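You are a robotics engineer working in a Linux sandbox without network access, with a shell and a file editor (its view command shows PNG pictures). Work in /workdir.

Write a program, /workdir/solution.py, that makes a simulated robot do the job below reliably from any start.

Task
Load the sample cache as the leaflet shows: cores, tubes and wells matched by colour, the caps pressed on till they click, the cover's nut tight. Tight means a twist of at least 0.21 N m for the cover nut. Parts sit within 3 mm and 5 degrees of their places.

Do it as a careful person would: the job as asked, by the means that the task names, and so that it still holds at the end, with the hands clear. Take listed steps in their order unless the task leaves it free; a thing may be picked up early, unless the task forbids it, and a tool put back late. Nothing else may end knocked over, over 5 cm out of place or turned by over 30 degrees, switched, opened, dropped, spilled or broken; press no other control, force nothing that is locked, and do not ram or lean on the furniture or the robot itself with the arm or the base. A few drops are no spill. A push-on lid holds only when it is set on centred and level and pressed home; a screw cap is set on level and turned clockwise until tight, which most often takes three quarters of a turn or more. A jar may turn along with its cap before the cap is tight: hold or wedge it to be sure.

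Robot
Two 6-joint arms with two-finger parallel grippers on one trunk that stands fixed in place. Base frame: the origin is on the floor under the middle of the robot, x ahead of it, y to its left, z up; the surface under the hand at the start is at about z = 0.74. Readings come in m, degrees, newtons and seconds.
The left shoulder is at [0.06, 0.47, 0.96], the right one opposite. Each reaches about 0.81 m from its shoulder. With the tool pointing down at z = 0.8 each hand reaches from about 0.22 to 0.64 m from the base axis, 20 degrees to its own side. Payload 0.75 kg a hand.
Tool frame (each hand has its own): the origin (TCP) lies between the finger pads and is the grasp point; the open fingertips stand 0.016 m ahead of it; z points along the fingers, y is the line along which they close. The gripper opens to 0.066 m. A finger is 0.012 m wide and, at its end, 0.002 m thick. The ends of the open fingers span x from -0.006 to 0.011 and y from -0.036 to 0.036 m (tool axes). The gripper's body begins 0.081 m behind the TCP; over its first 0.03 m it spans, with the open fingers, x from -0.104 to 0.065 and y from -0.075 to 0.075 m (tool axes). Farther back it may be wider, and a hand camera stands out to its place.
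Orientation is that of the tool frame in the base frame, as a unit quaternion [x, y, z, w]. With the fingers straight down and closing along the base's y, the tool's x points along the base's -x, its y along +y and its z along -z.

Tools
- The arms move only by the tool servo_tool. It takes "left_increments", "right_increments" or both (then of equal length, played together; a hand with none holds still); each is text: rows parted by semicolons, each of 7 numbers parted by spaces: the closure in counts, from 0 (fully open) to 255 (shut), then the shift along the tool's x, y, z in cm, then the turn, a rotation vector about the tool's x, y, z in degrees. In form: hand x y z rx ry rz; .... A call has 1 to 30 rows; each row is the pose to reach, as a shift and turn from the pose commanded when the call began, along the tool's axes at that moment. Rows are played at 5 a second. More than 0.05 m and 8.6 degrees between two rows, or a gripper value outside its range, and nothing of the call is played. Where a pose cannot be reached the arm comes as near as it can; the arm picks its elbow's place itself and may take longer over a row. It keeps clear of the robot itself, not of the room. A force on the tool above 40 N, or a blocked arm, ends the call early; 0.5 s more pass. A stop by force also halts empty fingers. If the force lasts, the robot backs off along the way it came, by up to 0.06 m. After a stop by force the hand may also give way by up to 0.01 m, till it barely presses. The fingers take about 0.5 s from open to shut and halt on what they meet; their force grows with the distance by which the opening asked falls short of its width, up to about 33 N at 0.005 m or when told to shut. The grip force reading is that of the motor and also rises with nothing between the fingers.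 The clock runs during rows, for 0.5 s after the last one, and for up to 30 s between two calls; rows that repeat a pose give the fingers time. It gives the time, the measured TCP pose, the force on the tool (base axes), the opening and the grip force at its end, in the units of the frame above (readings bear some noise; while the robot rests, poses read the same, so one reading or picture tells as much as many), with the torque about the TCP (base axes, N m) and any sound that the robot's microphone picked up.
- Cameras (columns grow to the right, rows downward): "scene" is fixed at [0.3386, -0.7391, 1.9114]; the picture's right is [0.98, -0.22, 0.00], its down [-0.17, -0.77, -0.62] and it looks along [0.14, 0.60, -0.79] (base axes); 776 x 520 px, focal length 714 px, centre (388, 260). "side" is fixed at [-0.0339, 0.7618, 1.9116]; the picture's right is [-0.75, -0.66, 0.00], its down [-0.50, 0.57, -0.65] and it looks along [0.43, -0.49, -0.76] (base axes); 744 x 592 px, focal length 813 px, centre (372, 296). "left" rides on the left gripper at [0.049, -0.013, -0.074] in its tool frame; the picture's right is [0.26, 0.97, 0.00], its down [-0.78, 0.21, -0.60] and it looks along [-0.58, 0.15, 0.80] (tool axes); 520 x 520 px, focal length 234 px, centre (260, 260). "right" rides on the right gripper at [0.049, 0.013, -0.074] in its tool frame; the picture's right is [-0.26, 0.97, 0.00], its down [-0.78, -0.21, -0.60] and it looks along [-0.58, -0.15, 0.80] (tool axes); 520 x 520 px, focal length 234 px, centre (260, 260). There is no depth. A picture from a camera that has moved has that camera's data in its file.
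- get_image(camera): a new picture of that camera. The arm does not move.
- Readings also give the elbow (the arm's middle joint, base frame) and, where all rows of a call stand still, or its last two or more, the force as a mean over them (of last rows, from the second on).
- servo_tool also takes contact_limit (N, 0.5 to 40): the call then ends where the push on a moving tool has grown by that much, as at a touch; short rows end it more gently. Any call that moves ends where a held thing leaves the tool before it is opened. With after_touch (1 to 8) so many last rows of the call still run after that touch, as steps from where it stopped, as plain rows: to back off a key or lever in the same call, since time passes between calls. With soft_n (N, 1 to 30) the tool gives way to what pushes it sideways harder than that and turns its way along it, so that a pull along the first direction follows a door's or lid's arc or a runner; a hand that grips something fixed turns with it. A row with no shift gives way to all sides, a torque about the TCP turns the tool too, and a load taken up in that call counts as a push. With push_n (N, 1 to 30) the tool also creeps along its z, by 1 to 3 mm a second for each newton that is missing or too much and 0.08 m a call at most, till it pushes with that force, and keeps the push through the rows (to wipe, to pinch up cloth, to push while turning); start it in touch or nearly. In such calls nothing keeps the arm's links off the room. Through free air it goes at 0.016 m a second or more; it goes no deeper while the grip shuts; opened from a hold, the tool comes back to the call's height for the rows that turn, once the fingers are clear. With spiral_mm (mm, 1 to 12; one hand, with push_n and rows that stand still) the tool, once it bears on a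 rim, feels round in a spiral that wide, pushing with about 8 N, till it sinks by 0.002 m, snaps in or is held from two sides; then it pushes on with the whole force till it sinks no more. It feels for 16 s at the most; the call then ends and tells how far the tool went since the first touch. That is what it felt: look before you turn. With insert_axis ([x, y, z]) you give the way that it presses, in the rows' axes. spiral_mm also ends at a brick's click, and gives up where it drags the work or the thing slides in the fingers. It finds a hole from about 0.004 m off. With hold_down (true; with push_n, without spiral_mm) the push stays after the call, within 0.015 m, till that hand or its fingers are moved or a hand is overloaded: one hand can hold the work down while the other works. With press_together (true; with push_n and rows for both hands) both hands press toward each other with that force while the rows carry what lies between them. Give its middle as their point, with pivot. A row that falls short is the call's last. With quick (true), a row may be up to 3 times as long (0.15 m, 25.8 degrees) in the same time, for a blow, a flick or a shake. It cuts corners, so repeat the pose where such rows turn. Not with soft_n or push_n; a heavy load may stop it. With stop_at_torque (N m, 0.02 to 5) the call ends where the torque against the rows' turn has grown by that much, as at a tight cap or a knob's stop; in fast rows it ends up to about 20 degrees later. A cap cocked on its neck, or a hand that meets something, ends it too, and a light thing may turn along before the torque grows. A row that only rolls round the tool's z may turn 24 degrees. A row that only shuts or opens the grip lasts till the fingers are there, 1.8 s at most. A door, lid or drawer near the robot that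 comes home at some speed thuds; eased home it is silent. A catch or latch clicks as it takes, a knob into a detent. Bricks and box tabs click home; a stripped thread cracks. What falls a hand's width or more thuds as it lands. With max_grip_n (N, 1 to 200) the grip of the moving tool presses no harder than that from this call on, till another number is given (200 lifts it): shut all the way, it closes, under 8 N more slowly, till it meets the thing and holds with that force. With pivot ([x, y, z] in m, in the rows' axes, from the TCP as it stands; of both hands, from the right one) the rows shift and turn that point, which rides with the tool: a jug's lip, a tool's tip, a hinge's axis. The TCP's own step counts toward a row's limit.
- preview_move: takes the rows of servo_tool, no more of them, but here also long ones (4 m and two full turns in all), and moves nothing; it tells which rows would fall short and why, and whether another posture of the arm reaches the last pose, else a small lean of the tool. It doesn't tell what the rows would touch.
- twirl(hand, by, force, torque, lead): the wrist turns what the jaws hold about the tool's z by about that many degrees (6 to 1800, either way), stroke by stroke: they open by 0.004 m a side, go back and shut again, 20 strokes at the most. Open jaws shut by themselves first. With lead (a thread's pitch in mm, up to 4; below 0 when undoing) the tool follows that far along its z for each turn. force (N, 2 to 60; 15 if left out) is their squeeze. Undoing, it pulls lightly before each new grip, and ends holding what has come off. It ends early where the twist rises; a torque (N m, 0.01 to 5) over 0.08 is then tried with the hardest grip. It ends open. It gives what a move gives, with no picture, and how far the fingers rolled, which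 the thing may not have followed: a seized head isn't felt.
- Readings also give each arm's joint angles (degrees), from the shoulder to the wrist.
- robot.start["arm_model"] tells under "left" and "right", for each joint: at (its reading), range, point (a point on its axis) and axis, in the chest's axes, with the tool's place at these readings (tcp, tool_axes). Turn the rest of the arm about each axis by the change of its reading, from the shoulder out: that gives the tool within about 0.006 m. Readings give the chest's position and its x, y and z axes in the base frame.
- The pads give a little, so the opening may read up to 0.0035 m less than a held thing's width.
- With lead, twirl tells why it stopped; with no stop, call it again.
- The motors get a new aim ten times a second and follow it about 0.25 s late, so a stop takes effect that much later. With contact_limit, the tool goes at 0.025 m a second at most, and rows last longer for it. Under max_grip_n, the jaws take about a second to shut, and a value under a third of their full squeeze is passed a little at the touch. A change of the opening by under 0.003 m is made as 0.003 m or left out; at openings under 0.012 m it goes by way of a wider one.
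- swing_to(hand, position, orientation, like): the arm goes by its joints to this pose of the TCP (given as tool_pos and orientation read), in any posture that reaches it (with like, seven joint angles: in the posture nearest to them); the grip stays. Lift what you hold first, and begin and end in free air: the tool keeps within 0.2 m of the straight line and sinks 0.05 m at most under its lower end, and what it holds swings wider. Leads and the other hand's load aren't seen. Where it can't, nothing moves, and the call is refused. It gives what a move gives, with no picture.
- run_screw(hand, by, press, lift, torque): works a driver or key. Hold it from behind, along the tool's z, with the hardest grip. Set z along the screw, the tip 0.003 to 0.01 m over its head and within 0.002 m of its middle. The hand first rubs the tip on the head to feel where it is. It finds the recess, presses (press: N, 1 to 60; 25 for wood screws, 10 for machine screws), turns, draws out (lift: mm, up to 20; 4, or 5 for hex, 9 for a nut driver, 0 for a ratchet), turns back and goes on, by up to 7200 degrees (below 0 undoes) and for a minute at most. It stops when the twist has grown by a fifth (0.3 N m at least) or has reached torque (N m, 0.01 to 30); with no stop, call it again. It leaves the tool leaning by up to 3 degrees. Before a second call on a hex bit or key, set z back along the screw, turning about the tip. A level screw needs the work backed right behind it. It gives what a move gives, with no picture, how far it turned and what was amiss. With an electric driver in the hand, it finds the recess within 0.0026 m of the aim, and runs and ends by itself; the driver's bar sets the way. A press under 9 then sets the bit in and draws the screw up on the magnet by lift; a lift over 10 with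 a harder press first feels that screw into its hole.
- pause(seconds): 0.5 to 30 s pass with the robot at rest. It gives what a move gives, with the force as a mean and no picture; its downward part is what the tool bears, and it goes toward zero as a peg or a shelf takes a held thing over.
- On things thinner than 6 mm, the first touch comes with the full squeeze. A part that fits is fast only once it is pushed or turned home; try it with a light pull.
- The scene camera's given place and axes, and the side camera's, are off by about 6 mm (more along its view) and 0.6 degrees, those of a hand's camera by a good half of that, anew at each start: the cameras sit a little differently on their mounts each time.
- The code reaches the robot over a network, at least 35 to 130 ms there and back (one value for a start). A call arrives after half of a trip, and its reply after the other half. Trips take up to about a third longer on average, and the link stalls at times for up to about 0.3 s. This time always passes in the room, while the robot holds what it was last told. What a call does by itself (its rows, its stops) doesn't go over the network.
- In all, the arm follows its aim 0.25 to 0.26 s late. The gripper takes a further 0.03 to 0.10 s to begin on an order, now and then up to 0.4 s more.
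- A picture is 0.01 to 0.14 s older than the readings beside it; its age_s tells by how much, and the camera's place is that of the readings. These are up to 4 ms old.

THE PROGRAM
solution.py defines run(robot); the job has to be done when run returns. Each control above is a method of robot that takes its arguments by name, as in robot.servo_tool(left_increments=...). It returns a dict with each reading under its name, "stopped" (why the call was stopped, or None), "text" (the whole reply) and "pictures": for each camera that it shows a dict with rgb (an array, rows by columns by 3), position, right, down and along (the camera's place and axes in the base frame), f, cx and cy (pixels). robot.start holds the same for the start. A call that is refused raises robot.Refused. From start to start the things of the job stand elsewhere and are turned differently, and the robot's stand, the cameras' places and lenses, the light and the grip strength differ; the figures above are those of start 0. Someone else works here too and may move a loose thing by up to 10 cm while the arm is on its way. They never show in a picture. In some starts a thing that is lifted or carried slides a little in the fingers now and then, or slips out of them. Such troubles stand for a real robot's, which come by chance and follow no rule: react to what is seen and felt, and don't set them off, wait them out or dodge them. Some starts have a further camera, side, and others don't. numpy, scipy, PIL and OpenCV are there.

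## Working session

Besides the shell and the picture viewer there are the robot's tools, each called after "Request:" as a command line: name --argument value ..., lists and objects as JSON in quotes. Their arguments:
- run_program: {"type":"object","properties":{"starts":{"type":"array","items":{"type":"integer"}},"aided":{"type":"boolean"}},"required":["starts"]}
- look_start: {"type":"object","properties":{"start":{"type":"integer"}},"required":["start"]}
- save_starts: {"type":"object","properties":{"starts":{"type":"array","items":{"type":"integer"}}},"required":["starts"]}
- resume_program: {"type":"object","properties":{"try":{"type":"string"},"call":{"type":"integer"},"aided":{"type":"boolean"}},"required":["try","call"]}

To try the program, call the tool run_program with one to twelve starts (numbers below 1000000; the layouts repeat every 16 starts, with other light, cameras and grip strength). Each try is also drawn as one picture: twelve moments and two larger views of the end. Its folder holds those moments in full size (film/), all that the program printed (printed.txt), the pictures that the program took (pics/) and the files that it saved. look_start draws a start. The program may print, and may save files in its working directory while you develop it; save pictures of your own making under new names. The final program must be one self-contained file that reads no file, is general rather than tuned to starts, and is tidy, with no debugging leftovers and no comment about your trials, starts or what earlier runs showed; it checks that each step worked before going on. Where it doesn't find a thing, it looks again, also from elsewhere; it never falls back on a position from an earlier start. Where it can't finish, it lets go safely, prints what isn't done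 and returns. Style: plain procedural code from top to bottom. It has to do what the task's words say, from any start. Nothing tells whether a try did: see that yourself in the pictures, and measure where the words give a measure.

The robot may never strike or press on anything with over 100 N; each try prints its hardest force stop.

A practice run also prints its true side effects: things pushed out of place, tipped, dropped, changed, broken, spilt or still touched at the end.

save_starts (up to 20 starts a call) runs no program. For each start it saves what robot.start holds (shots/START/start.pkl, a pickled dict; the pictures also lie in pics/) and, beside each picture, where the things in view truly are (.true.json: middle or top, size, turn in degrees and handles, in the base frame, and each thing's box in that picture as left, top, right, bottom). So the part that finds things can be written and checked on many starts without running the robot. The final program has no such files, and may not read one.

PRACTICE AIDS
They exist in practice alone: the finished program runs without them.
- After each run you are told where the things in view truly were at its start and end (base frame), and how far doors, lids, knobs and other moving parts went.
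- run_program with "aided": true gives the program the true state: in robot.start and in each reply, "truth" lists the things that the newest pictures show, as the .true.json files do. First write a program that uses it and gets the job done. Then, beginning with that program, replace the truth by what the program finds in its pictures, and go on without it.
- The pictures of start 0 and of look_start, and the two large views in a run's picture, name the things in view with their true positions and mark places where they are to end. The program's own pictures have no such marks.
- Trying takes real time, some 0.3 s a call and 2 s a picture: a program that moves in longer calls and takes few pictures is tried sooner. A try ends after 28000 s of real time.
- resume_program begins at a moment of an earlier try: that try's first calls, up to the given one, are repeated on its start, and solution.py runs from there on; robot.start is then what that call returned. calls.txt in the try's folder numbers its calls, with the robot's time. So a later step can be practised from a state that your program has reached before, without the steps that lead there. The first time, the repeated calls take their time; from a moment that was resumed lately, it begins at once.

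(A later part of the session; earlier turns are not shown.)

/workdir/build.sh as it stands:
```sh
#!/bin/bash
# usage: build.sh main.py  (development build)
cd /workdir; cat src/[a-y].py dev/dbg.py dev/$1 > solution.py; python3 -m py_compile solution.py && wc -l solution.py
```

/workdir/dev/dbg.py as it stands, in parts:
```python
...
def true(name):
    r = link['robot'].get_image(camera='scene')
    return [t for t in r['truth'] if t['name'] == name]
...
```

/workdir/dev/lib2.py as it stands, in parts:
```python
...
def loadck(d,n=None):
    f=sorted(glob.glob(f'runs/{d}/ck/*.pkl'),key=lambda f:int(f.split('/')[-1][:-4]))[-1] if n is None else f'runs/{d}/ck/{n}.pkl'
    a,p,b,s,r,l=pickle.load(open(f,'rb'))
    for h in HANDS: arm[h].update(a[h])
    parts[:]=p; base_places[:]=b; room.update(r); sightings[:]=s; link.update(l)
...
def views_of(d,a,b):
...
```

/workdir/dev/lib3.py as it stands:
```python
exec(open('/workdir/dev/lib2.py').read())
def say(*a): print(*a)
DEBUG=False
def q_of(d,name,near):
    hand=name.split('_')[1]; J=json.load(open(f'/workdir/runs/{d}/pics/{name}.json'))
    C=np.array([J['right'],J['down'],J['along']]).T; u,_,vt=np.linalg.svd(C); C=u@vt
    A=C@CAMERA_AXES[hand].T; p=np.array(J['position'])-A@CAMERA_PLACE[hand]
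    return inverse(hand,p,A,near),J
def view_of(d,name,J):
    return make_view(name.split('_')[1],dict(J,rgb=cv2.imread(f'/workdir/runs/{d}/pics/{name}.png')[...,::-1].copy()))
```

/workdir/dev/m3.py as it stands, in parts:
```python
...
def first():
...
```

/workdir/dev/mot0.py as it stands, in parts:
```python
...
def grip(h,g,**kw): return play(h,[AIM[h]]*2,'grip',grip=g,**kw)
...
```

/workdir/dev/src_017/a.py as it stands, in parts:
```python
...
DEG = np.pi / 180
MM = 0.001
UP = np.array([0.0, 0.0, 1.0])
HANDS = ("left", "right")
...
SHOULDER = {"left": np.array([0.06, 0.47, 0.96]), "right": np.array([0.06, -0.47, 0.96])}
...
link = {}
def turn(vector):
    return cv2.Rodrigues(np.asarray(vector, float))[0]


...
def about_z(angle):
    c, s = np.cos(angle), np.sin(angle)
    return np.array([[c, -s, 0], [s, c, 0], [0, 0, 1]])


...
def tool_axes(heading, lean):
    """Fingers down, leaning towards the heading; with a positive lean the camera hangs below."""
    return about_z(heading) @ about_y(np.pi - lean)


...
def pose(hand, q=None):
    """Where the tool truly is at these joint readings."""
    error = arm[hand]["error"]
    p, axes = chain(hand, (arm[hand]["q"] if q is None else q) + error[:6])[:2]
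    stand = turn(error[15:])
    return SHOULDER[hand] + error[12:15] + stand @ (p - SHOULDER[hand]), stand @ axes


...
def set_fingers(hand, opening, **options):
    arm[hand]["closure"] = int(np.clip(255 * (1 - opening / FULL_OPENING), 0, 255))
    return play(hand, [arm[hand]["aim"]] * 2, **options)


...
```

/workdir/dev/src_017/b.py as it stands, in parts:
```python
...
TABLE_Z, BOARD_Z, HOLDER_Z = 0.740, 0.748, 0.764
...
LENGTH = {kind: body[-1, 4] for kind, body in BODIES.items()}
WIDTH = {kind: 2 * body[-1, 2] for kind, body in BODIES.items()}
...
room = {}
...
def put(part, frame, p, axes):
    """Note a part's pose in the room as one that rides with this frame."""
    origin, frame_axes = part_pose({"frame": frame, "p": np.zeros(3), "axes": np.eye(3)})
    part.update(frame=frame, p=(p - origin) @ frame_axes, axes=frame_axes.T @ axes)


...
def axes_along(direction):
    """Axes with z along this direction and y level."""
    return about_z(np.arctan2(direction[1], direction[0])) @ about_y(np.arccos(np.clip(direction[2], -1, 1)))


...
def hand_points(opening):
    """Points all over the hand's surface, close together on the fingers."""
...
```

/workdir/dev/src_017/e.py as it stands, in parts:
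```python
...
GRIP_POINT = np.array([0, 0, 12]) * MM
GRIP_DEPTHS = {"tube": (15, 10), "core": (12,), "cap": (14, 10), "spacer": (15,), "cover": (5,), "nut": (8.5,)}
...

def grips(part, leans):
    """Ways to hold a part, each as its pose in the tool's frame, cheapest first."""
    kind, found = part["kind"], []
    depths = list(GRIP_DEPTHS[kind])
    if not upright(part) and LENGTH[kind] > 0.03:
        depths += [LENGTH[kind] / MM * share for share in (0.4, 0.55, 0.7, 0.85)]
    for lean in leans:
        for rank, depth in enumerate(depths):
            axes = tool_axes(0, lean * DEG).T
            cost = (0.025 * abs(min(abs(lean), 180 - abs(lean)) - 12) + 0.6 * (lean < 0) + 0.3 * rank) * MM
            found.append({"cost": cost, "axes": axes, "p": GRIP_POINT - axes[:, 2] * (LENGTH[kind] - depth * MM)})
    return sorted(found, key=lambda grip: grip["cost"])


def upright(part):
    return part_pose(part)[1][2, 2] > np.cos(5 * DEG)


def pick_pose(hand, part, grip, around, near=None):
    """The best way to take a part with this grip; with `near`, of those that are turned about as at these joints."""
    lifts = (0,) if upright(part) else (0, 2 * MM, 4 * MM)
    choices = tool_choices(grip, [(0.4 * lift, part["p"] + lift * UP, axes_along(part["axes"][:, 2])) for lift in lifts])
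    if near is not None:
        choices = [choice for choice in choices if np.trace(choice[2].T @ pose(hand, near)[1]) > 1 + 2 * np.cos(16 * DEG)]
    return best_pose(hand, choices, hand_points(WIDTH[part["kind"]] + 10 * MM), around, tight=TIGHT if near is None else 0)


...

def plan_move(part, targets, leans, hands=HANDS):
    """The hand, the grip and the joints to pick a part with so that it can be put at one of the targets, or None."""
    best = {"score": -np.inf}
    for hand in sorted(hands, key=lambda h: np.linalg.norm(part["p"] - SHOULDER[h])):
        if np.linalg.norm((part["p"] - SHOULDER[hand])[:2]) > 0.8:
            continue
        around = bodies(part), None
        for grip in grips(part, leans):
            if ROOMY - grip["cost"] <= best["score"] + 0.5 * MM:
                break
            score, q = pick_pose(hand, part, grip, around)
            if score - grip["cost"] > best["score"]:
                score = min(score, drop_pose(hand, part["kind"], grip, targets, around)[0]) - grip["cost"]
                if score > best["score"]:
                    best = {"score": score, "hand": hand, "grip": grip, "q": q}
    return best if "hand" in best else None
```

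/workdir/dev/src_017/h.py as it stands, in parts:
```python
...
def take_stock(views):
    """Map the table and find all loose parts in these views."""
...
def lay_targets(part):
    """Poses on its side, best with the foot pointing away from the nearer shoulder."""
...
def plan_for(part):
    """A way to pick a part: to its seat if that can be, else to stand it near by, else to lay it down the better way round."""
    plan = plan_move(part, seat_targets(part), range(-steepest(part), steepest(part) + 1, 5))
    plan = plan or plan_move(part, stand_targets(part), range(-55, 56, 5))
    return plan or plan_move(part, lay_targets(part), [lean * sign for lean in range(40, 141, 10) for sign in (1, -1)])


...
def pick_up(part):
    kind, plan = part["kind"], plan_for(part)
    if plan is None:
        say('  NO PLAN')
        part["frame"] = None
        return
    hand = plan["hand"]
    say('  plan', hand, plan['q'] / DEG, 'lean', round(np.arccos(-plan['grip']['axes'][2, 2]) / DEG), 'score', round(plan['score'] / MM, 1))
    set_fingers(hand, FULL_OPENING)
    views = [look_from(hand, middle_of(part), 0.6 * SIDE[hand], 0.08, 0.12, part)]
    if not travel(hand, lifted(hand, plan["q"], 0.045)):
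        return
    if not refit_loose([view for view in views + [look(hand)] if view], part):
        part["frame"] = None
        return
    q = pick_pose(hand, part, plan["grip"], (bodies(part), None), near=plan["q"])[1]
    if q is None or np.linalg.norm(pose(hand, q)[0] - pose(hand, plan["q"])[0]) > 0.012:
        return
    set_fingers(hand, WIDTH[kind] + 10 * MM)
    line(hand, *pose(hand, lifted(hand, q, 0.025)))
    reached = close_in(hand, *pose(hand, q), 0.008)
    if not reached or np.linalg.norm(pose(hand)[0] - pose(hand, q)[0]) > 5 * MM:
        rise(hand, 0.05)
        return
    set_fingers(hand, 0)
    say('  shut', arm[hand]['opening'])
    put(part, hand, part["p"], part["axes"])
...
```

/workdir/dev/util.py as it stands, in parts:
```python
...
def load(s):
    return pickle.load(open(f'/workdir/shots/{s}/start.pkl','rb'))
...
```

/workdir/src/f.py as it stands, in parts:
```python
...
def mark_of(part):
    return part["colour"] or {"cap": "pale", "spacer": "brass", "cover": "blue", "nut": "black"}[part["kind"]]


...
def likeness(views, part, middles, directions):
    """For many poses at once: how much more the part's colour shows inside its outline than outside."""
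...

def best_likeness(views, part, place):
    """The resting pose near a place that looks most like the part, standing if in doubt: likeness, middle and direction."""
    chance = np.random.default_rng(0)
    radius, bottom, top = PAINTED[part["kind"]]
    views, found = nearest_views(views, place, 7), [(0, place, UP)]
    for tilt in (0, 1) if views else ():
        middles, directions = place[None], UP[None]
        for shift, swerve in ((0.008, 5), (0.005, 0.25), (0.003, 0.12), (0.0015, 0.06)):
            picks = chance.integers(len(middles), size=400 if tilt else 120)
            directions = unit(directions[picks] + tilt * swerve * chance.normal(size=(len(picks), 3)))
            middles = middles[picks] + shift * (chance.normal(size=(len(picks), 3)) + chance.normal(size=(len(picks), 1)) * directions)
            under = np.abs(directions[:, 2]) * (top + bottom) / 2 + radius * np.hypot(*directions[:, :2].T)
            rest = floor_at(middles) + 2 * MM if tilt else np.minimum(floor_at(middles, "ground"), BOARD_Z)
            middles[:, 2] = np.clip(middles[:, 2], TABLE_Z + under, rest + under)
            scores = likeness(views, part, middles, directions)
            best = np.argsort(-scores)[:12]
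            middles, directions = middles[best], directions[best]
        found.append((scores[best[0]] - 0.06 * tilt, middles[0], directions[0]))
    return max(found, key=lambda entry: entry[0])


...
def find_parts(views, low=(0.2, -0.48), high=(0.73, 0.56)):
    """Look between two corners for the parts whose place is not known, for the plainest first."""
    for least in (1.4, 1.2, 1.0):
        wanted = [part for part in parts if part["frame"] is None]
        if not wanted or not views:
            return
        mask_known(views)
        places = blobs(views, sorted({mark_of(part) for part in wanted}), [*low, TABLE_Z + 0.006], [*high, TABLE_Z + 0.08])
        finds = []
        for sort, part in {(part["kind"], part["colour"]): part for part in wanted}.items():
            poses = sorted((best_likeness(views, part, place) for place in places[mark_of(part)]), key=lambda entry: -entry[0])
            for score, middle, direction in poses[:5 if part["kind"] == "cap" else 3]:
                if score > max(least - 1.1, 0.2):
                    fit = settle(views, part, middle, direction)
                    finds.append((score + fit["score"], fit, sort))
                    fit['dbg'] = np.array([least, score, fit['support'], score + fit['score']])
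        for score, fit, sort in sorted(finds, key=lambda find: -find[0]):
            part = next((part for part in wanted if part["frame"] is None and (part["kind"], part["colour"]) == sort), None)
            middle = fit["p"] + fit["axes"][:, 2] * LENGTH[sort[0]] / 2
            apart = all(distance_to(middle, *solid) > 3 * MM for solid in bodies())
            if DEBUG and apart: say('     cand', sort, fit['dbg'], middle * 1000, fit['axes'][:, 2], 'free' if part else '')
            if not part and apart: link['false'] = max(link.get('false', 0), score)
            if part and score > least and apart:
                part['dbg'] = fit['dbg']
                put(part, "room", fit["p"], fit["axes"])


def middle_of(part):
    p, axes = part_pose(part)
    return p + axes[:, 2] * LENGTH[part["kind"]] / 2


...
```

View /workdir/v/a.png

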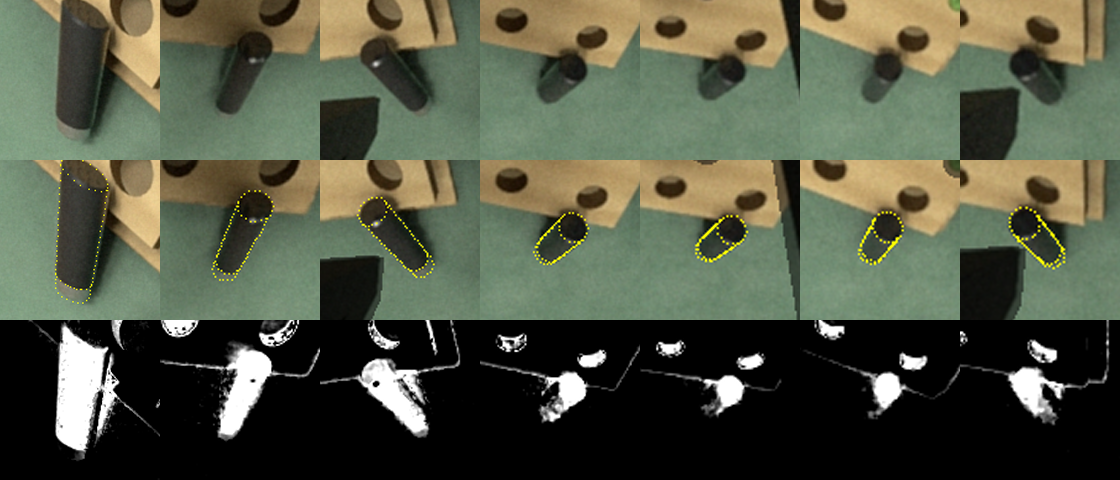

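```bash
cd /workdir; export OMP_NUM_THREADS=1 OPENBLAS_NUM_THREADS=1; python3 - <<'E'
s=open('src/f.py').read()
s=s.replace('def best_likeness(views, part, place):','def best_likeness(views, part, place, flat=False):')
s=s.replace('''            scores = likeness(views, part, middles, directions)
''','''            scores = likeness(views, part, middles, directions) - flat * (np.abs(directions[:, 2]) > 0.6)
''')
s=s.replace('''for the plainest first."""
    for least in (1.4, 1.2, 1.0):''','''for the plainest first."""
    for least, flat in ((1.4, False), (1.2, False), (1.2, True), (1.0, False), (1.0, True)):''')
s=s.replace('''            poses = sorted((best_likeness(views, part, place) for place in places[mark_of(part)]), key=lambda entry: -entry[0])
''','''            poses = sorted((best_likeness(views, part, place, flat) for place in places[mark_of(part)]), key=lambda entry: -entry[0])
''')
open('src/f.py','w').write(s)

s=open('src/e.py').read()
a=s.index('def grips('); b=s.index('def upright')
s=s[:a]+'''def grips(part, leans, skews):
    """Ways to hold a part, each as its pose in the tool's frame, cheapest first; a skewed grip swivels the part as it shuts."""
    kind, found = part["kind"], []
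    depths = list(GRIP_DEPTHS[kind])
    if not upright(part) and LENGTH[kind] > 0.03:
        depths += [LENGTH[kind] / MM * share for share in (0.4, 0.55, 0.7, 0.85)]
    for lean, skew in ((lean, skew) for lean in leans for skew in skews):
        axes = tool_axes(0, lean * DEG).T @ turn([skew * DEG, 0, 0])
        for rank, depth in enumerate([LENGTH[kind] / MM / 2] if skew else depths):
            cost = (0.025 * abs(min(abs(lean), 180 - abs(lean)) - 12) + 0.6 * (lean < 0) + 0.3 * rank + 0.05 * abs(skew)) * MM
            found.append({"cost": cost, "axes": axes, "p": GRIP_POINT - axes[:, 2] * (LENGTH[kind] - depth * MM),
                          "opening": WIDTH[kind] + (10 + 0.5 * abs(skew)) * MM})
    return sorted(found, key=lambda grip: grip["cost"])


'''+s[b:]
s=s.replace('hand_points(WIDTH[part["kind"]] + 10 * MM), around, tight','hand_points(grip["opening"]), around, tight')
s=s.replace('def plan_move(part, targets, leans, hands=HANDS):','def plan_move(part, targets, leans, skews=(0,)):')
s=s.replace('sorted(hands, key','sorted(HANDS, key').replace('grips(part, leans):','grips(part, leans, skews):')
open('src/e.py','w').write(s)

s=open('src/h.py').read()
s=s.replace('''    return plan or plan_move(part, lay_targets(part), [lean * sign for lean in range(40, 141, 10) for sign in (1, -1)])
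''','''    leans = [lean * sign for lean in range(40, 141, 10) for sign in (1, -1)]
    plan = plan or plan_move(part, lay_targets(part), leans)
    return plan or plan_move(part, lay_targets(part), leans, (20, -20, 40, -40))
''')
s=s.replace('set_fingers(hand, WIDTH[kind] + 10 * MM)','set_fingers(hand, plan["grip"]["opening"])')
s=s.replace('''    kind, plan = part["kind"], plan_for(part)
''','''    plan = plan_for(part)
''')
open('src/h.py','w').write(s)
E
grep -n "hands\b\|plan_move\|kind" src/h.py | sed -n 1,60p | grep -n "plan_move\|hands" ; sed -n '/^def pick_up/,/^def bring_to/p' src/h.py | grep -n kind
cat > dev/t59.py <<'E'
exec(open('/workdir/dev/lib3.py').read())
stock_report=lambda:''; say=lambda *a:None
d='017_start817'
for a,b in ((352,413),(352,457),(458,563),(564,669)):
    loadck(d,457); V=views_of(d,a,b); loadck(d,457); t=time.time(); take_stock(V)
    part=[p for p in parts if p['kind']=='tube' and p['colour']=='black'][0]
    print(len(V),part['frame'],part['frame'] and (part['dbg'],middle_of(part)*1000,part['axes'][:,2]),round(time.time()-t))
    if part['frame']:
        t=time.time(); pl=plan_for(part); print(pl and (pl['hand'],pl['q']/DEG,pl['grip']['opening'],pl['score']*1000),round(time.time()-t))
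for d in ('017_start815','017_start816'):
    T=open(f'runs/{d}/out.txt').read().split('\n'); i=[k for k,l in enumerate(T) if 'NO PLAN' in l][0]; w=T[i-1].split(); loadck(d,int(w[-1]))
    part=[p for p in parts if p['kind']==w[1] and str(p['colour'])==w[2]][0]; t=time.time(); pl=plan_for(part)
    print(d,w,middle_of(part),part['axes'][:,2],pl and (pl['hand'],pl['q']/DEG,pl['grip']['opening'],pl['score']*1000,pose(pl['hand'],pl['q'])[1]),round(time.time()-t))
E
python3 dev/t59.py
```

```text
6:84:    plan = plan_move(part, seat_targets(part), range(-steepest(part), steepest(part) + 1, 5))
7:85:    plan = plan or plan_move(part, stand_targets(part), range(-55, 56, 5))
8:87:    plan = plan or plan_move(part, lay_targets(part), leans)
9:88:    return plan or plan_move(part, lay_targets(part), leans, (20, -20, 40, -40))
20 None None 21
34 room (array([1.2 , 0.46, 0.73, 1.29]), array([616.83, 274.92, 761.89]), array([ 0.89, -0.03, -0.46])) 29
('left', array([-20.03,  57.21,  54.79,   4.54,  56.41, 157.7 ]), np.float64(0.029199999999999997), np.float64(3.94056051516381)) 1
34 room (array([1.  , 0.43, 0.56, 1.08]), array([613.93, 275.11, 764.14]), array([ 0.9 , -0.03, -0.44])) 27
('left', array([-20.26,  55.39,  58.15,   5.29,  53.75, 156.77]), np.float64(0.029199999999999997), np.float64(3.937381255261975)) 1
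34 room (array([1.2 , 0.46, 0.72, 1.3 ]), array([616.5 , 274.96, 762.72]), array([ 0.89, -0.03, -0.46])) 24
('left', array([-20.  ,  57.32,  54.36,   4.38,  57.06, 157.8 ]), np.float64(0.029199999999999997), np.float64(3.9415561200249862)) 1Traceback (most recent call last):
  File "/workdir/dev/t59.py", line 12, in <module>
    part=[p for p in parts if p['kind']==w[1] and str(p['colour'])==w[2]][0]; t=time.time(); pl=plan_for(part)
                                                                                                ~~~~~~~~^^^^^^
  File "/workdir/src/h.py", line 84, in plan_for
    plan = plan_move(part, seat_targets(part), range(-steepest(part), steepest(part) + 1, 5))
  File "/workdir/src/e.py", line 181, in plan_move
    for grip in grips(part, leans, skews):
                ~~~~~^^^^^^^^^^^^^^^^^^^^
  File "/workdir/src/e.py", line 146, in grips
    if not upright(part) and LENGTH[kind] > 0.03:
           ~~~~~~~^^^^^^
  File "/workdir/src/e.py", line 158, in upright
    return part_pose(part)[1][2, 2] > np.cos(5 * DEG)
           ~~~~~~~~~^^^^^^
  File "/workdir/src/b.py", line 49, in part_pose
    p, axes = base_pose() if part["frame"] == "base" else pose(part["frame"])
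                                                          ~~~~^^^^^^^^^^^^^^^
  File "/workdir/src/a.py", line 98, in pose
    error = arm[hand]["error"]
            ~~~^^^^^^
KeyError: None
```

```bash
cd /workdir; export OMP_NUM_THREADS=1 OPENBLAS_NUM_THREADS=1; cat > dev/t60.py <<'E'
exec(open('/workdir/dev/lib3.py').read())
stock_report=lambda:''; say=lambda *a:None
for d in ('017_start815','017_start816'):
    T=open(f'runs/{d}/out.txt').read().split('\n'); i=[k for k,l in enumerate(T) if 'NO PLAN' in l][0]; w=T[i-1].split(); loadck(d,int(w[-1]))
    part=[p for p in parts if p['kind']==w[1] and str(p['colour'])==w[2]][0]; part['frame']='room'; t=time.time(); pl=plan_for(part)
    print(d,w,middle_of(part),part['axes'][:,2],pl and (pl['hand'],pl['q']/DEG,pl['grip']['opening'],pl['score']*1000,pose(pl['hand'],pl['q'])[1]),round(time.time()-t))
loadck('017_start815',int(w[-1]) if 0 else None); part=[p for p in parts if p['frame']!='base' and p['kind']=='tube'][0]
leans=[lean*s for lean in range(40,141,10) for s in (1,-1)]
room.pop('floor'); room['floor']=np.full(room['ground'].shape,TABLE_Z)
for dist in (.62,.65,.68,.71,.74):
    row=[]
    for ang in (0,20,40,60,75,90):
        c=SHOULDER['left']*[1,1,0]+dist*about_z(-5*DEG)[:,0]+(TABLE_Z+.0096)*UP; w=about_z((ang-5)*DEG)[:,0]
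        put(part,'room',c-w*.0352,axes_along(w)); pl=plan_move(part,lay_targets(part),leans); pl2=pl or plan_move(part,lay_targets(part),leans,(20,-20,40,-40))
        row.append('plain' if pl else 'sk%d'%round(((pl2['grip']['opening']-WIDTH['tube'])/MM-10)*2) if pl2 else '-')
    print(dist,row,flush=True)
E
python3 dev/t60.py; python3 - <<'E'
import json
for t in json.load(open('/workdir/shots/0/pics/000_scene.true.json')) if 0 else []: print(t)
E
ls shots/0 shots/0/pics
```

```text
017_start815 ['==', 'tube', 'black', 'room', 'call', '412'] [0.68 0.23 0.75] [-0.67 -0.74  0.01] ('left', array([-27.55,  64.06,  47.4 ,  30.02,  46.49, 102.78]), np.float64(0.0392), np.float64(2.451506546110682), array([[ 0.71,  0.45,  0.54],
       [ 0.47, -0.88,  0.12],
       [ 0.53,  0.17, -0.83]])) 2
017_start816 ['==', 'tube', 'red', 'room', 'call', '387'] [0.68 0.3  0.75] [-0.27 -0.96  0.02] ('left', array([-22.53,  65.04,  41.54,  24.72,  58.93,  92.36]), np.float64(0.0392), np.float64(1.429361652791469), array([[ 0.49,  0.8 ,  0.35],
       [ 0.79, -0.58,  0.21],
       [ 0.37,  0.17, -0.91]])) 2
0.62 ['plain', 'plain', 'plain', 'plain', 'plain', 'plain']
0.65 ['plain', 'plain', 'plain', 'plain', 'sk20', 'sk40']
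0.68 ['plain', 'plain', 'plain', 'sk20', 'sk40', '-']
0.71 ['plain', 'plain', 'plain', 'sk40', '-', '-']
0.74 ['-', '-', '-', '-', '-', '-']
shots/0:
pics
start.pkl

shots/0/pics:
000_left.json
000_left.png
000_left.true.json
000_right.json
000_right.png
000_right.true.json
000_scene.json
000_scene.png
000_scene.true.json
000_side.json
000_side.png
000_side.true.json
```

```bash
cd /workdir; sed -i 's/leans, (20, -20, 40, -40))/leans, (20, -20, 40, -40, 52, -52))/' src/h.py; ./build.sh m5.py; echo /workdir/runs/017_start816/ck/387.pkl > dev/resume.txt; cat dev/sum.sh; grep -n "^38[5-9]\b" runs/017_start816/calls.txt | cut -c1-150
```

```text
1874 solution.py
#!/bin/bash
# usage: sum.sh RUNPREFIX
for d in /workdir/runs/$1*; do echo "#### $(basename $d)"; grep -E "^stock|  ! |  > |BLOCKED|LOST|NO PLAN|ASIDE|twist|down\?|RESULT|Error|^calls|NOTE" $d/out.txt | grep -v "heard: snap'\]" | grep -v "torque grew" | sed -e 's/np.float64//g' -e 's/truth \[[^]]*\] tilt//' | cut -c1-${2:-210}; grep "^== " $d/out.txt | awk '{printf "%s%s%s ", ($4=="room"?substr($3,1,1) $2 ":":""), ($4=="room"?"":substr($4,1,1)), ($4=="base"?"|":"")} END{print ""}'; done
385:385 449.1 s swing_to
386:386 450.1 s servo_tool
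387:387 450.2 s get_image
388:388 464.6 s swing_to
389:389 465.9 s swing_to
```

Request:
resume_program --try "017_start816" --call 387 --aided true

```text
start 816: the program ran to its end; ended at 1778 s after 1034 calls; force stops 0; side effects: none; picture: runs/018_start816/film.png
truly, at the start (base frame, m): cache base middle [0.534, 0.162, 0.803], turned -10.0 degrees; black tube middle [0.598, 0.466, 0.759], turned -54.0 degrees; black basalt core middle [0.525, 0.335, 0.777], turned 90.0 degrees; red tube middle [0.635, 0.356, 0.775], turned 93.0 degrees; red sandstone core middle [0.525, 0.28, 0.777], turned 90.0 degrees; green tube middle [0.591, 0.28, 0.783], turned 90.0 degrees; green olivine core middle [0.525, 0.39, 0.777], turned 90.0 degrees; brass spacer middle [0.602, 0.069, 0.77], turned 2.0 degrees; cache cover middle [0.616, -0.122, 0.756], turned 1.0 degrees; seal cap middle [0.473, 0.037, 0.76], turned -137.0 degrees; seal cap middle [0.51, -0.032, 0.76], turned -177.0 degrees; seal cap middle [0.466, -0.075, 0.76], turned 107.0 degrees; cover nut middle [0.445, -0.151, 0.748], turned -85.0 degrees; cap board middle [0.558, -0.055, 0.753], turned -90.0 degrees; core holder middle [0.558, 0.335, 0.752], turned -90.0 degrees; blue t-shirt middle [0.54, 0.562, 0.767], its own corners (two of the hem, then the upper outer ends) [[0.642, 0.514, 0.742], [0.543, 0.624, 0.741], [0.543, 0.604, 0.76], [0.576, 0.482, 0.741]], the middle of its top edge [0.472, 0.583, 0.745], 21% lying open
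truly, at the end (base frame, m): cache base middle [0.301, 0.0, 0.803], turned -48.0 degrees; black tube middle [0.327, 0.023, 0.783], turned 39.0 degrees; black basalt core middle [0.327, 0.024, 0.799], turned 13.0 degrees; red tube middle [0.267, 0.011, 0.783], turned 107.0 degrees; red sandstone core middle [0.267, 0.011, 0.799], turned 134.0 degrees; green tube middle [0.307, -0.034, 0.783], turned 33.0 degrees; green olivine core middle [0.308, -0.034, 0.799], turned 25.0 degrees; brass spacer middle [0.3, 0.0, 0.802], turned 17.0 degrees; cache cover middle [0.301, 0.0, 0.841], turned 31.0 degrees; seal cap middle [0.307, -0.034, 0.82], turned -158.0 degrees; seal cap middle [0.267, 0.011, 0.82], turned 175.0 degrees; seal cap middle [0.327, 0.023, 0.82], turned 119.0 degrees; cover nut middle [0.301, 0.0, 0.858], turned 124.0 degrees; blue t-shirt middle [0.526, -0.327, 0.768], its own corners (two of the hem, then the upper outer ends) [[0.548, -0.245, 0.742], [0.625, -0.41, 0.749], [0.503, -0.384, 0.741], [0.509, -0.3, 0.741]], the middle of its top edge [0.506, -0.392, 0.743], 20% lying open; core holder middle [0.555, 0.335, 0.752], turned -90.0 degrees; blue t-shirt middle [0.54, 0.562, 0.768], its own corners (two of the hem, then the upper outer ends) [[0.642, 0.514, 0.742], [0.543, 0.624, 0.741], [0.543, 0.604, 0.76], [0.576, 0.482, 0.741]], the middle of its top edge [0.472, 0.583, 0.745], 21% lying open
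RESULT 0.42
```

```bash
cd /workdir; dev/sum.sh 018 120 | grep -v "^stock"; head -24 runs/018_start816/out.txt | cut -c1-200; echo /workdir/runs/017_start815/ck/412.pkl > dev/resume.txt
```

```text
#### 018_start816
  NOTE base unseen from above 405
  ! 525 servo_tool stopped in row 5 (left hand): the held thing left the tool; the commanded pose is now the measured on
  LOST 0.0
  NOTE base unseen from above 608
  NOTE test release core red 0.026 642
  LOST 0.0
  NOTE base unseen from above 726
  NOTE test release core green 0.011 792
  LOST 0.0
  NOTE test release cap None 0.016 905
  LOST 0.0
  NOTE test release cap None 0.026 1024
  LOST 0.0
  NOTE test release nut None 0.029 1243
  LOST 0.0
   twist -149.0 [-0.12, 0.14, 0.26] [4.1, 3.3, 3.1] 0.0313  0 z [0.85, 0.866] base [0.301, 0.0] -48.0
   twist -144.8 [-0.16, 0.1, 0.09] [1.8, 2.6, 0.5] 0.0309  0 z [0.85, 0.866] base [0.301, 0.0] -48.0
   twist -142.2 [0.04, 0.06, 0.19] [0.4, 0.6, 0.9] 0.0306  0 z [0.85, 0.866] base [0.301, 0.0] -48.0
   twist -139.0 [0.23, 0.0, 0.22] [-0.2, -2.3, 1.0] 0.0303  0 z [0.85, 0.866] base [0.301, 0.0] -48.0
   twist -136.6 [0.17, 0.03, 0.21] [-0.3, -1.9, -0.4] 0.0301  0 z [0.85, 0.866] base [0.301, 0.0] -48.0
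   twist -134.4 [0.02, -0.1, 0.31] [-0.5, -1.5, -0.4] 0.0301  0 z [0.85, 0.866] base [0.301, 0.0] -48.0
   twist -132.2 [0.22, -0.11, 0.42] [-2.3, -4.5, 0.0] 0.0301  0 z [0.85, 0.866] base [0.301, 0.0] -48.0
  down? [(0.56, (-0.0)), (0.6, (0.1)), (0.22, (5.6)), (0.16, (7.6))]
RESULT 0.42 []
calls 1418 real 1754
btube: l b| N rtube: l rtube: l l N rtube: l b| rcore: l N rcore: l b| bcore: l b| gcore: l N gcore: l b| Ncap: l N Ncap: r b| Ncap: l N Ncap: l b| Ncap: r b| Nspacer: l b| Ncover: r b| Nnut: r N Nnut: Nnut: r b| 1 
== tube black room call 387
  plan left [  5.26  58.85  53.2  -18.84  78.23  96.47] lean 55 score 1.1
  refit 0.74 [(0.6, 0.73, array([ 1.47,  2.04, -2.97]), array([-0.03,  0.96,  0.29])), (0.5, 0.62, array([ 1.78,  2.08, -3.03]), array([-0.05,  0.96,  0.29]))]
    off [-1.45  0.65  0.32]
    off [-0.15 -0.05  0.46]
  shut 0.0189
== tube black left call 401
  NOTE base unseen from above 405
  base left 2 [ 0.3  -0.16  0.32]
    line up left [ 0.03 -0.01  0.13]
    line up right [-0.21 -0.5   0.21]
  held 0 0.61 272 0.93 0.93 [-1.25  0.31  0.43] [-0.07 -0.25 -0.06]
   truth [ 0.4 -0.6  0. ] tilt 0 z [0.783, 0.853] base [0.3, 0.001] -47.0
    off [ 1.01 -0.03 -1.25]
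    off [-0.53  0.71 -1.72]
    off [-0.21  0.13 -0.61]
   in [ 0.02  0.03 -0.58] [-4.0, 3.8, -1.4]
   end [-0.37  0.65 -0.9 ]
  seated? 0.76 102 [-0.06  0.01 -0.94] [0.64, 0.37, 0.42, 0.35, 0.38, 0.48]
   truth [ 0.3 -0.8 -0.2] tilt 0 z [0.748, 0.818] base [0.3, 0.001] -47.0
== tube black base call 422
== tube red None call 422
stock rtube:1.62/1.7 gtube:base btube:base rcore:1.54/2.0 gcore:1.62/2.1 bcore:1.64/2.1 cap:1.71/2.0 cap:1.70/1.7 cap:1.67/1.6 spacer:1.69/1.4 cover:1.62/1.3 nut:1.50/0.7 call 485
== tube red room call 485
```

Request:
resume_program --try "017_start815" --call 412 --aided true

```text
start 815: the program ran to its end; ended at 1734 s after 899 calls; force stops 0; side effects: none; picture: runs/019_start815/film.png
truly, at the start (base frame, m): cache base middle [0.58, 0.065, 0.803], turned 97.0 degrees; black tube middle [0.655, 0.313, 0.75], turned -99.0 degrees; black basalt core middle [0.513, 0.25, 0.777], turned 89.0 degrees; red tube middle [0.579, 0.249, 0.783], turned 89.0 degrees; red sandstone core middle [0.512, 0.195, 0.777], turned 89.0 degrees; green tube middle [0.578, 0.194, 0.783], turned 89.0 degrees; green olivine core middle [0.514, 0.305, 0.777], turned 89.0 degrees; brass spacer middle [0.603, -0.275, 0.747], turned 3.0 degrees; cache cover middle [0.607, -0.126, 0.756], turned -10.0 degrees; seal cap middle [0.499, -0.034, 0.76], turned 20.0 degrees; seal cap middle [0.451, -0.102, 0.752], turned 100.0 degrees; seal cap middle [0.48, -0.16, 0.76], turned -148.0 degrees; cover nut middle [0.478, -0.252, 0.753], turned 165.0 degrees; core holder middle [0.546, 0.249, 0.752], turned -91.0 degrees; blue t-shirt middle [0.54, 0.461, 0.769], its own corners (two of the hem, then the upper outer ends) [[0.641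, 0.413, 0.742], [0.543, 0.524, 0.741], [0.543, 0.503, 0.76], [0.576, 0.381, 0.741]], the middle of its top edge [0.472, 0.483, 0.745], 21% lying open; cap board middle [0.57, -0.13, 0.753], turned -87.0 degrees
truly, at the end (base frame, m): cache base middle [0.304, 0.003, 0.803], turned 62.0 degrees; black tube middle [0.273, 0.019, 0.783], turned 73.0 degrees; black basalt core middle [0.273, 0.019, 0.799], turned 45.0 degrees; red tube middle [0.306, -0.032, 0.783], turned 33.0 degrees; red sandstone core middle [0.306, -0.032, 0.799], turned -173.0 degrees; green tube middle [0.334, 0.022, 0.783], turned 11.0 degrees; green olivine core middle [0.334, 0.021, 0.799], turned 2.0 degrees; brass spacer middle [0.304, 0.003, 0.802], turned 43.0 degrees; cache cover middle [0.304, 0.003, 0.841], turned 16.0 degrees; seal cap middle [0.273, 0.019, 0.82], turned -11.0 degrees; seal cap middle [0.306, -0.032, 0.82], turned 95.0 degrees; seal cap middle [0.334, 0.022, 0.82], turned -142.0 degrees; cover nut middle [0.304, 0.003, 0.858], turned 0.0 degrees; blue t-shirt middle [0.526, -0.427, 0.768], its own corners (two of the hem, then the upper outer ends) [[0.548, -0.345, 0.742], [0.625, -0.51, 0.749], [0.503, -0.484, 0.741], [0.509, -0.4, 0.741]], the middle of its top edge [0.506, -0.492, 0.743], 20% lying open; blue t-shirt middle [0.54, 0.461, 0.769], its own corners (two of the hem, then the upper outer ends) [[0.641, 0.413, 0.742], [0.543, 0.524, 0.741], [0.543, 0.503, 0.76], [0.576, 0.381, 0.741]], the middle of its top edge [0.472, 0.483, 0.745], 21% lying open; core holder middle [0.544, 0.25, 0.752], turned -91.0 degrees
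RESULT 0.37
```

```bash
cd /workdir; dev/sum.sh 019 120 | grep -v "^stock\|twist"; sed -n 1,22p runs/019_start815/out.txt | cut -c1-200; echo ......; sed -n 24,50p runs/018_start816/out.txt | cut -c1-200; echo /workdir/runs/017_start817/ck/351.pkl > dev/resume.txt
```

```text
#### 019_start815
  NOTE base unseen from above 515
  NOTE test release core red 0.008 548
  LOST 0.0
   BLOCKED
  NOTE test release cap None 0.028 729
  LOST 0.0
  NOTE test release cap None 0.017 878
  LOST 0.0
  NOTE base unseen from above 1068
  NOTE test release nut None 0.003 1138
  LOST 0.0
  down? [(0.62, (0.1)), (0.63, (0.1)), (0.33, (6.3)), (0.35, (9.1))]
RESULT 0.37 []
calls 1307 real 1781
N btube: l btube: l b| rcore: l N rcore: l l b| bcore: l b| gcore: l b| Ncap: r N Ncap: Ncap: r Ncap: r b| Ncap: r N Ncap: r b| Ncap: r b| Nspacer: Nspacer: r Nspacer: r b| Ncover: r b| Nnut: Nnut: r N Nnut: r b| 1 
== tube black None call 412
stock rtube:base gtube:base btube:1.70/2.1 rcore:1.64/1.6 gcore:1.60/1.8 bcore:1.68/1.8 cap:1.79/1.1 cap:1.73/0.9 cap:1.68/1.5 spacer:1.43/0.4 cover:1.63/2.1 nut:1.36/1.9 call 474
== tube black room call 474
  plan left [-27.63  63.9   47.57  30.13  46.66 102.38] lean 62 score 2.5
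  refit 0.64 [(0.71, 0.76, array([ 0.29, -0.31, -0.37]), array([-0.68, -0.74,  0.02])), (0.58, 0.56, array([-40.91, -43.72,   5.51]), array([ 0.68,  0.73, -0.09]))]
    off [-0.9  -0.81  0.56]
    off [0.38 0.35 0.77]
  shut 0.0179
== tube black left call 487
  put down [352.07 155.71 749.6 ] [0.23 0.97 0.  ] [-26.86  34.6  108.43 -45.32  48.97 -74.69]
  held 0 0.69 141 1.04 1.04 [ 0.92  0.56 -0.32] [-0.28  3.43  0.49]
== tube black room call 497
  plan left [-21.79  35.32 110.5  -50.71  51.1  -65.35] lean 55 score 4.2
  refit 0.69 [(0.73, 0.88, array([-0.35, -0.52, -1.46]), array([0.25, 0.97, 0.02])), (0.77, 0.91, array([-0.38, -0.53, -1.49]), array([0.25, 0.97, 0.02]))]
    off [-0.01  0.55  0.11]
  shut 0.0182
== tube black left call 511
  NOTE base unseen from above 515
  base left 2 [-0.78  0.12 -0.47]
    line up left [-0.03 -0.02 -0.11]
    line up right [-1.43 -0.29  0.48]
  held 0 0.65 171 0.96 0.96 [-0.36 -0.53  0.34] [ 0.06 -0.2  -0.08]
......
== tube red room call 485
  plan left [-22.69  65.27  41.27  25.42  59.17  92.  ] lean 71 score 1.4
  refit 0.83 [(0.67, 0.68, array([-0.61,  0.21, -0.87]), array([-0.27, -0.96,  0.02])), (0.66, 0.67, array([-0.75,  0.18, -1.27]), array([-0.26, -0.96,  0.04]))]
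    off [-0.97  0.2  -3.84]
    off [-0.09  0.8  -1.08]
    off [-1.39  0.64 -4.55]
  shut 0.0181
== tube red left call 500
  put down [352.07 155.71 749.6 ] [0.23 0.97 0.  ] [-32.69  33.76 106.43 -28.97  45.57 -88.51]
  held 2 0.62 154 0.95 0.92 [ 2.31 -0.42 -1.72] [ 0.39  0.06 -1.03]
== tube red room call 510
  plan left [-23.35  35.21 111.2  -48.18  48.53 -64.11] lean 55 score 4.2
  refit 0.51 [(0.78, 0.95, array([ 1.2 , -0.26, -1.4 ]), array([0.24, 0.97, 0.01])), (0.8, 0.97, array([ 1.18, -0.27, -1.42]), array([0.25, 0.97, 0.01]))]
    off [-0.59  0.15 -0.33]
  shut 0.0187
== tube red left call 524
  ! 525 servo_tool stopped in row 5 (left hand): the held thing left the tool; the commanded pose is now the measured one
== tube red left call 525
  LOST 0.0
== tube red None call 528
stock rtube:1.59/1.4 gtube:base btube:base rcore:1.60/2.3 gcore:1.67/2.5 bcore:1.65/2.5 cap:1.70/1.2 cap:1.68/1.2 cap:1.63/0.9 spacer:1.68/1.1 cover:1.63/1.8 nut:1.39/0.7 call 590
== tube red room call 590
  plan left [-19.95  30.41 126.49 -73.3   37.89 -37.8 ] lean 50 score 4.0
  refit 0.63 [(0.74, 0.93, array([-0.08,  0.15,  0.96]), array([0.08, 1.  , 0.01])), (0.75, 0.93, array([-0.07,  0.16,  0.96]), array([0.08, 1.  , 0.01]))]
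    off [-0.94  0.39 -0.05]
    off [-0.72 -0.11 -0.22]
  shut 0.0184
```

Request:
resume_program --try "017_start817" --call 351 --aided true

```text
start 817: the program ran to its end; ended at 677 s after 182 calls; force stops 0; side effects: cache core1 is still touched; picture: runs/020_start817/film.png
truly, at the start (base frame, m): cache base middle [0.531, 0.057, 0.803], turned 107.0 degrees; black tube middle [0.571, 0.288, 0.783], turned 83.0 degrees; black basalt core middle [0.498, 0.241, 0.777], turned 83.0 degrees; red tube middle [0.564, 0.233, 0.783], turned 83.0 degrees; red sandstone core middle [0.492, 0.187, 0.777], turned 83.0 degrees; green tube middle [0.557, 0.179, 0.783], turned 83.0 degrees; green olivine core middle [0.505, 0.296, 0.777], turned 83.0 degrees; brass spacer middle [0.624, -0.119, 0.778], turned -70.0 degrees; cache cover middle [0.646, -0.231, 0.756], turned 2.0 degrees; seal cap middle [0.56, -0.076, 0.76], turned 102.0 degrees; seal cap middle [0.497, -0.108, 0.76], turned 19.0 degrees; seal cap middle [0.476, -0.176, 0.76], turned -58.0 degrees; cover nut middle [0.523, -0.277, 0.752], turned -3.0 degrees; blue motor lead middle [0.582, 0.925, 0.743]; blue t-shirt middle [0.54, 0.46, 0.769], its own corners (two of the hem, then the upper outer ends) [[0.642, 0.412, 0.742], [0.543, 0.524, 0.741], [0.543, 0.503, 0.76], [0.576, 0.381, 0.741]], the middle of its top edge [0.472, 0.483, 0.745], 21% lying open; cap board middle [0.553, -0.153, 0.753], turned -95.0 degrees
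truly, at the end (base frame, m): cache base middle [0.302, -0.002, 0.803], turned 127.0 degrees; black tube middle [0.274, -0.023, 0.783], turned -33.0 degrees; black basalt core middle [0.498, 0.242, 0.777], turned 83.0 degrees; red tube middle [0.335, -0.016, 0.783], turned 81.0 degrees; red sandstone core middle [0.491, 0.187, 0.807], turned 83.0 degrees; green tube middle [0.298, 0.032, 0.783], turned 58.0 degrees; green olivine core middle [0.505, 0.296, 0.777], turned 83.0 degrees; brass spacer middle [0.624, -0.119, 0.778], turned -70.0 degrees; cache cover middle [0.646, -0.231, 0.756], turned 2.0 degrees; seal cap middle [0.56, -0.076, 0.76], turned 102.0 degrees; seal cap middle [0.497, -0.108, 0.76], turned 19.0 degrees; seal cap middle [0.476, -0.176, 0.76], turned -58.0 degrees; cover nut middle [0.523, -0.277, 0.752], turned -3.0 degrees; core holder middle [0.531, 0.238, 0.752], turned -97.0 degrees; blue t-shirt middle [0.54, 0.46, 0.769], its own corners (two of the hem, then the upper outer ends) [[0.642, 0.412, 0.742], [0.543, 0.524, 0.741], [0.543, 0.503, 0.76], [0.576, 0.381, 0.741]], the middle of its top edge [0.472, 0.483, 0.745], 21% lying open; orange shorts middle [0.773, 0.091, 0.767], its own corners (two of the hem, then the upper outer ends) [[0.773, 0.137, 0.742], [0.771, 0.037, 0.741], [0.764, 0.033, 0.773], [0.717, 0.045, 0.741]], the middle of its top edge [0.783, 0.008, 0.77], 27% lying open
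                                      ~~~~~~~~~~^^
  File "solution.py", line 1757, in load_cache
    if not mount(part):
           ~~~~~^^^^^^
  File "solution.py", line 1634, in mount
    pick_up(part)
    ~~~~~~~^^^^^^
  File "solution.py", line 1868, in pick_up
    rng=link.setdefault('rng',np.random.default_rng(int(abs(link['robot'].start['left_tool_pos'][0])*1e6)+int(link['robot'].start['pictures']['left']['rgb'].sum())))
                                                                                                              ~~~~~~~~~~~~~~~~~~~~~~~~~~~~~~~^^^^^^^^
KeyError: 'left'
```

```bash
cd /workdir; python3 - <<'E'
s=open('dev/m5.py').read()
s=s.replace("+int(link['robot'].start['pictures']['left']['rgb'].sum())","+sum(int(P['rgb'].sum()) for P in link['robot'].start['pictures'].values())")
open('dev/m5.py','w').write(s)
E
./build.sh m5.py; echo /workdir/runs/017_start819/ck/980.pkl > dev/resume.txt
```

```text
1874 solution.py
```

Request:
resume_program --try "017_start819" --call 980 --aided true

```text
start 819: the program ran to its end; ended at 1781 s after 304 calls; force stops 0; side effects: cache core1 on the floor; picture: runs/021_start819/film.png
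truly, at the start (base frame, m): cache base middle [0.524, 0.145, 0.803], turned -89.0 degrees; black tube middle [0.568, 0.383, 0.783], turned 89.0 degrees; black basalt core middle [0.501, 0.329, 0.777], turned 89.0 degrees; red tube middle [0.627, 0.331, 0.775], turned -175.0 degrees; red sandstone core middle [0.5, 0.274, 0.777], turned 89.0 degrees; green tube middle [0.566, 0.273, 0.783], turned 89.0 degrees; green olivine core middle [0.502, 0.384, 0.777], turned 89.0 degrees; brass spacer middle [0.645, -0.037, 0.778], turned -80.0 degrees; cache cover middle [0.636, -0.128, 0.756], turned -90.0 degrees; seal cap middle [0.439, 0.014, 0.752], turned 86.0 degrees; seal cap middle [0.509, -0.077, 0.76], turned -86.0 degrees; seal cap middle [0.467, -0.096, 0.76], turned -170.0 degrees; cover nut middle [0.547, -0.166, 0.756], turned -68.0 degrees; cap board middle [0.559, -0.079, 0.753], turned -90.0 degrees; core holder middle [0.534, 0.328, 0.752], turned -91.0 degrees; blue t-shirt middle [0.539, 0.561, 0.769], its own corners (two of the hem, then the upper outer ends) [[0.641, 0.513, 0.742], [0.543, 0.624, 0.741], [0.543, 0.603, 0.76], [0.576, 0.481, 0.741]], the middle of its top edge [0.472, 0.583, 0.745], 21% lying open
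truly, at the end (base frame, m): cache base middle [0.31, 0.004, 0.803], turned -112.0 degrees; black tube middle [0.342, -0.009, 0.783], turned 74.0 degrees; red tube middle [0.305, 0.038, 0.783], turned 141.0 degrees; green tube middle [0.282, -0.018, 0.783], turned -74.0 degrees; green olivine core middle [0.283, -0.018, 0.799], turned -10.0 degrees; brass spacer middle [0.31, 0.004, 0.802], turned 45.0 degrees; cache cover middle [0.31, 0.004, 0.841], turned -73.0 degrees; seal cap middle [0.283, 0.066, 0.752], turned -137.0 degrees; seal cap middle [0.282, -0.018, 0.82], turned -59.0 degrees; seal cap middle [0.342, -0.009, 0.82], turned -141.0 degrees; cover nut middle [0.31, 0.004, 0.858], turned -161.0 degrees; blue t-shirt middle [0.526, -0.327, 0.768], its own corners (two of the hem, then the upper outer ends) [[0.548, -0.245, 0.742], [0.625, -0.41, 0.749], [0.503, -0.384, 0.741], [0.509, -0.3, 0.741]], the middle of its top edge [0.506, -0.392, 0.743], 20% lying open; core holder middle [0.532, 0.328, 0.752], turned -91.0 degrees; blue t-shirt middle [0.539, 0.561, 0.769], its own corners (two of the hem, then the upper outer ends) [[0.641, 0.513, 0.742], [0.543, 0.624, 0.741], [0.543, 0.603, 0.76], [0.576, 0.481, 0.741]], the middle of its top edge [0.472, 0.583, 0.745], 21% lying open
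RESULT 0.4
```

```bash
cd /workdir; sed -n '1,/== spacer/p' runs/021_start819/out.txt | cut -c1-200; cat dev/sheet.py
```

```text
== cap None right call 980
  LOST 0.0
== cap None None call 986
stock rtube:base gtube:base btube:base rcore:base gcore:base bcore:base cap:1.68/2.3 cap:base cap:base spacer:1.66/3.0 cover:1.61/3.2 nut:1.59/2.5 call 1047
== cap None room call 1047
  plan right [48.5  59.52 61.51 -7.63 98.12  6.19] lean 45 score 4.6
  refit 0.75 [(0.74, 0.8, array([ 0.76, -0.8 , -1.78]), array([0.66, 0.75, 0.05])), (0.75, 0.81, array([ 0.74, -0.81, -1.77]), array([0.66, 0.75, 0.05]))]
    off [ 0.19  0.66 -0.82]
  shut 0.0224
== cap None right call 1061
  put down [ 350. -190.  740.] [ 0. -0.  1.] [ 47.36  27.51 140.42   8.44 -37.03  -2.34]
  held 0 0.84 81 1.1 1.1 [ 0.38 -0.54 -1.55] [ 0.37 -0.81 -0.35]
== cap None room call 1070
  plan right [  39.79   32.21  105.74   12.87   41.46 -115.07] lean 10 score 5.5
  refit 0.73 [(0.59, 0.68, array([-0.99, -0.74,  0.09]), array([0., 0., 1.])), (0.62, 0.71, array([-0.94, -0.83,  0.12]), array([0.  , 0.01, 1.  ]))]
    off [-0.4  -1.79 -0.64]
    off [-1.07 -0.7  -0.52]
    off [ 0.13 -0.12 -0.51]
  shut 0.0218
== cap None right call 1086
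  base right 2 [ 0.16  0.05 -0.06]
    line up right [ 0.07 -0.13  0.48]
    line up left [ 0.29  0.83 -0.2 ]
  held 2 0.89 64 0.99 0.98 [-0.44 -0.45  0.8 ] [-0.15 -0.27  0.03]
   truth [ 0.2 -0.5  1. ] tilt 0 z [0.831, 0.855] base [0.31, 0.004] -111.0
    off [ 0.21 -1.65 -0.33]
    off [1.14 0.56 1.16]
    off [-0.09 -0.72  0.12]
   in [ 0.56 -0.49  0.55] [-2.4, -3.0, -0.9]
   press 8 [-1.2  -1.15  1.01] [0.1, -0.1, 8.8]
   press 15 [-0.69 -0.34  0.37] [0.2, 0.7, 21.0]
  > 1102 servo_tool ['heard: snap']
   press 20 [-0.55 -0.44 -0.94] [3.3, 2.6, 23.2]
  seated? 0.91 32 [ 0.01 -0.36  0.4 ] [0.66, 0.66, 0.42, 0.38, 0.6, 0.32]
   truth [-0.5  0.1  0.8] tilt 0 z [0.808, 0.832] base [0.31, 0.004] -111.0
== cap None base call 1107
== spacer None room call 1107
import sys,glob,cv2,numpy as np,os
r=sys.argv[1]; a,b=int(sys.argv[2]),int(sys.argv[3]); s=int(sys.argv[4]) if len(sys.argv)>4 else 200; cols=1600//s
fs=sorted(glob.glob('/workdir/runs/'+r+'/pics/*.png'),key=lambda f:int(os.path.basename(f).split('_')[0]))
T=[]
for f in fs:
    n=int(os.path.basename(f).split('_')[0])
    if a<=n<=b and ('left' in f or 'right' in f):
        im=cv2.resize(cv2.imread(f)[20:420,60:460],(s,s),interpolation=cv2.INTER_AREA); cv2.putText(im,os.path.basename(f)[:-4],(3,14),0,0.45,(0,255,255),1); T.append(im)
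while len(T)%cols: T.append(0*T[0])
cv2.imwrite('/workdir/v/'+(sys.argv[5] if len(sys.argv)>5 else 'a')+'.png',np.vstack([np.hstack(T[i:i+cols]) for i in range(0,len(T),cols)])); print(len(T))
```

```bash
cd /workdir; export OMP_NUM_THREADS=1; python3 - <<'E'
import pickle,numpy as np
for d,lo,hi in (('017_start819',975,995),('021_start819',0,40)):
    L=pickle.load(open(f'runs/{d}/log.pkl','rb'))[0]
    for n,name,kw,r,a in L:
        if name=='get_image' and (980<=n<=1000):
            print(d,n,[(t['name'],t['centre'],t['tilt']) for t in r['truth'] if 'cap' in t['name'] and 'board' not in t['name'] or 'core' in t['name'] and 'holder' not in t['name']]); break
E
ls runs/021_start819 runs/021_start819/film runs/021_start819/pics | head -40; head -5 runs/021_start819/calls.txt
```

```text
017_start819 984 [('black basalt core', [0.343, -0.009, 0.799], 0), ('red sandstone core', [0.304, 0.039, 0.799], 180), ('green olivine core', [0.283, -0.018, 0.799], 0), ('seal cap', [0.305, 0.038, 0.82], 0), ('seal cap', [0.282, -0.018, 0.82], 0), ('seal cap', [0.342, -0.008, 0.887], 180)]
021_start819 989 [('black basalt core', [0.342, -0.009, 0.799], 0), ('red sandstone core', [0.079, 0.247, 0.006], 90), ('green olivine core', [0.283, -0.018, 0.799], 0), ('seal cap', [0.283, 0.066, 0.752], 180), ('seal cap', [0.282, -0.018, 0.82], 0), ('seal cap', [0.359, -0.189, 0.752], 89)]
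runs/021_start819:
calls.txt
ck
film
film.png
log.pkl
out.txt
pics
printed.txt
solution.py

runs/021_start819/film:
00_0s.png
01_48s.png
02_115s.png
03_181s.png
04_283s.png
05_450s.png
06_617s.png
07_810s.png
08_997s.png
09_1226s.png
10_1512s.png
11_1781s.png

runs/021_start819/pics:
1050_right.json
1050_right.png
1053_right.json
1053_right.png
1056_right.json
1056_right.png
1059_right.json
1059_right.png
1062_right.json
1062_right.png
1065_right.json
1065_right.png
1068_right.json
1068_right.png
1 1.6 s swing_to
2 3.9 s swing_to
3 5.2 s swing_to
4 6.2 s servo_tool
5 6.4 s get_image
```

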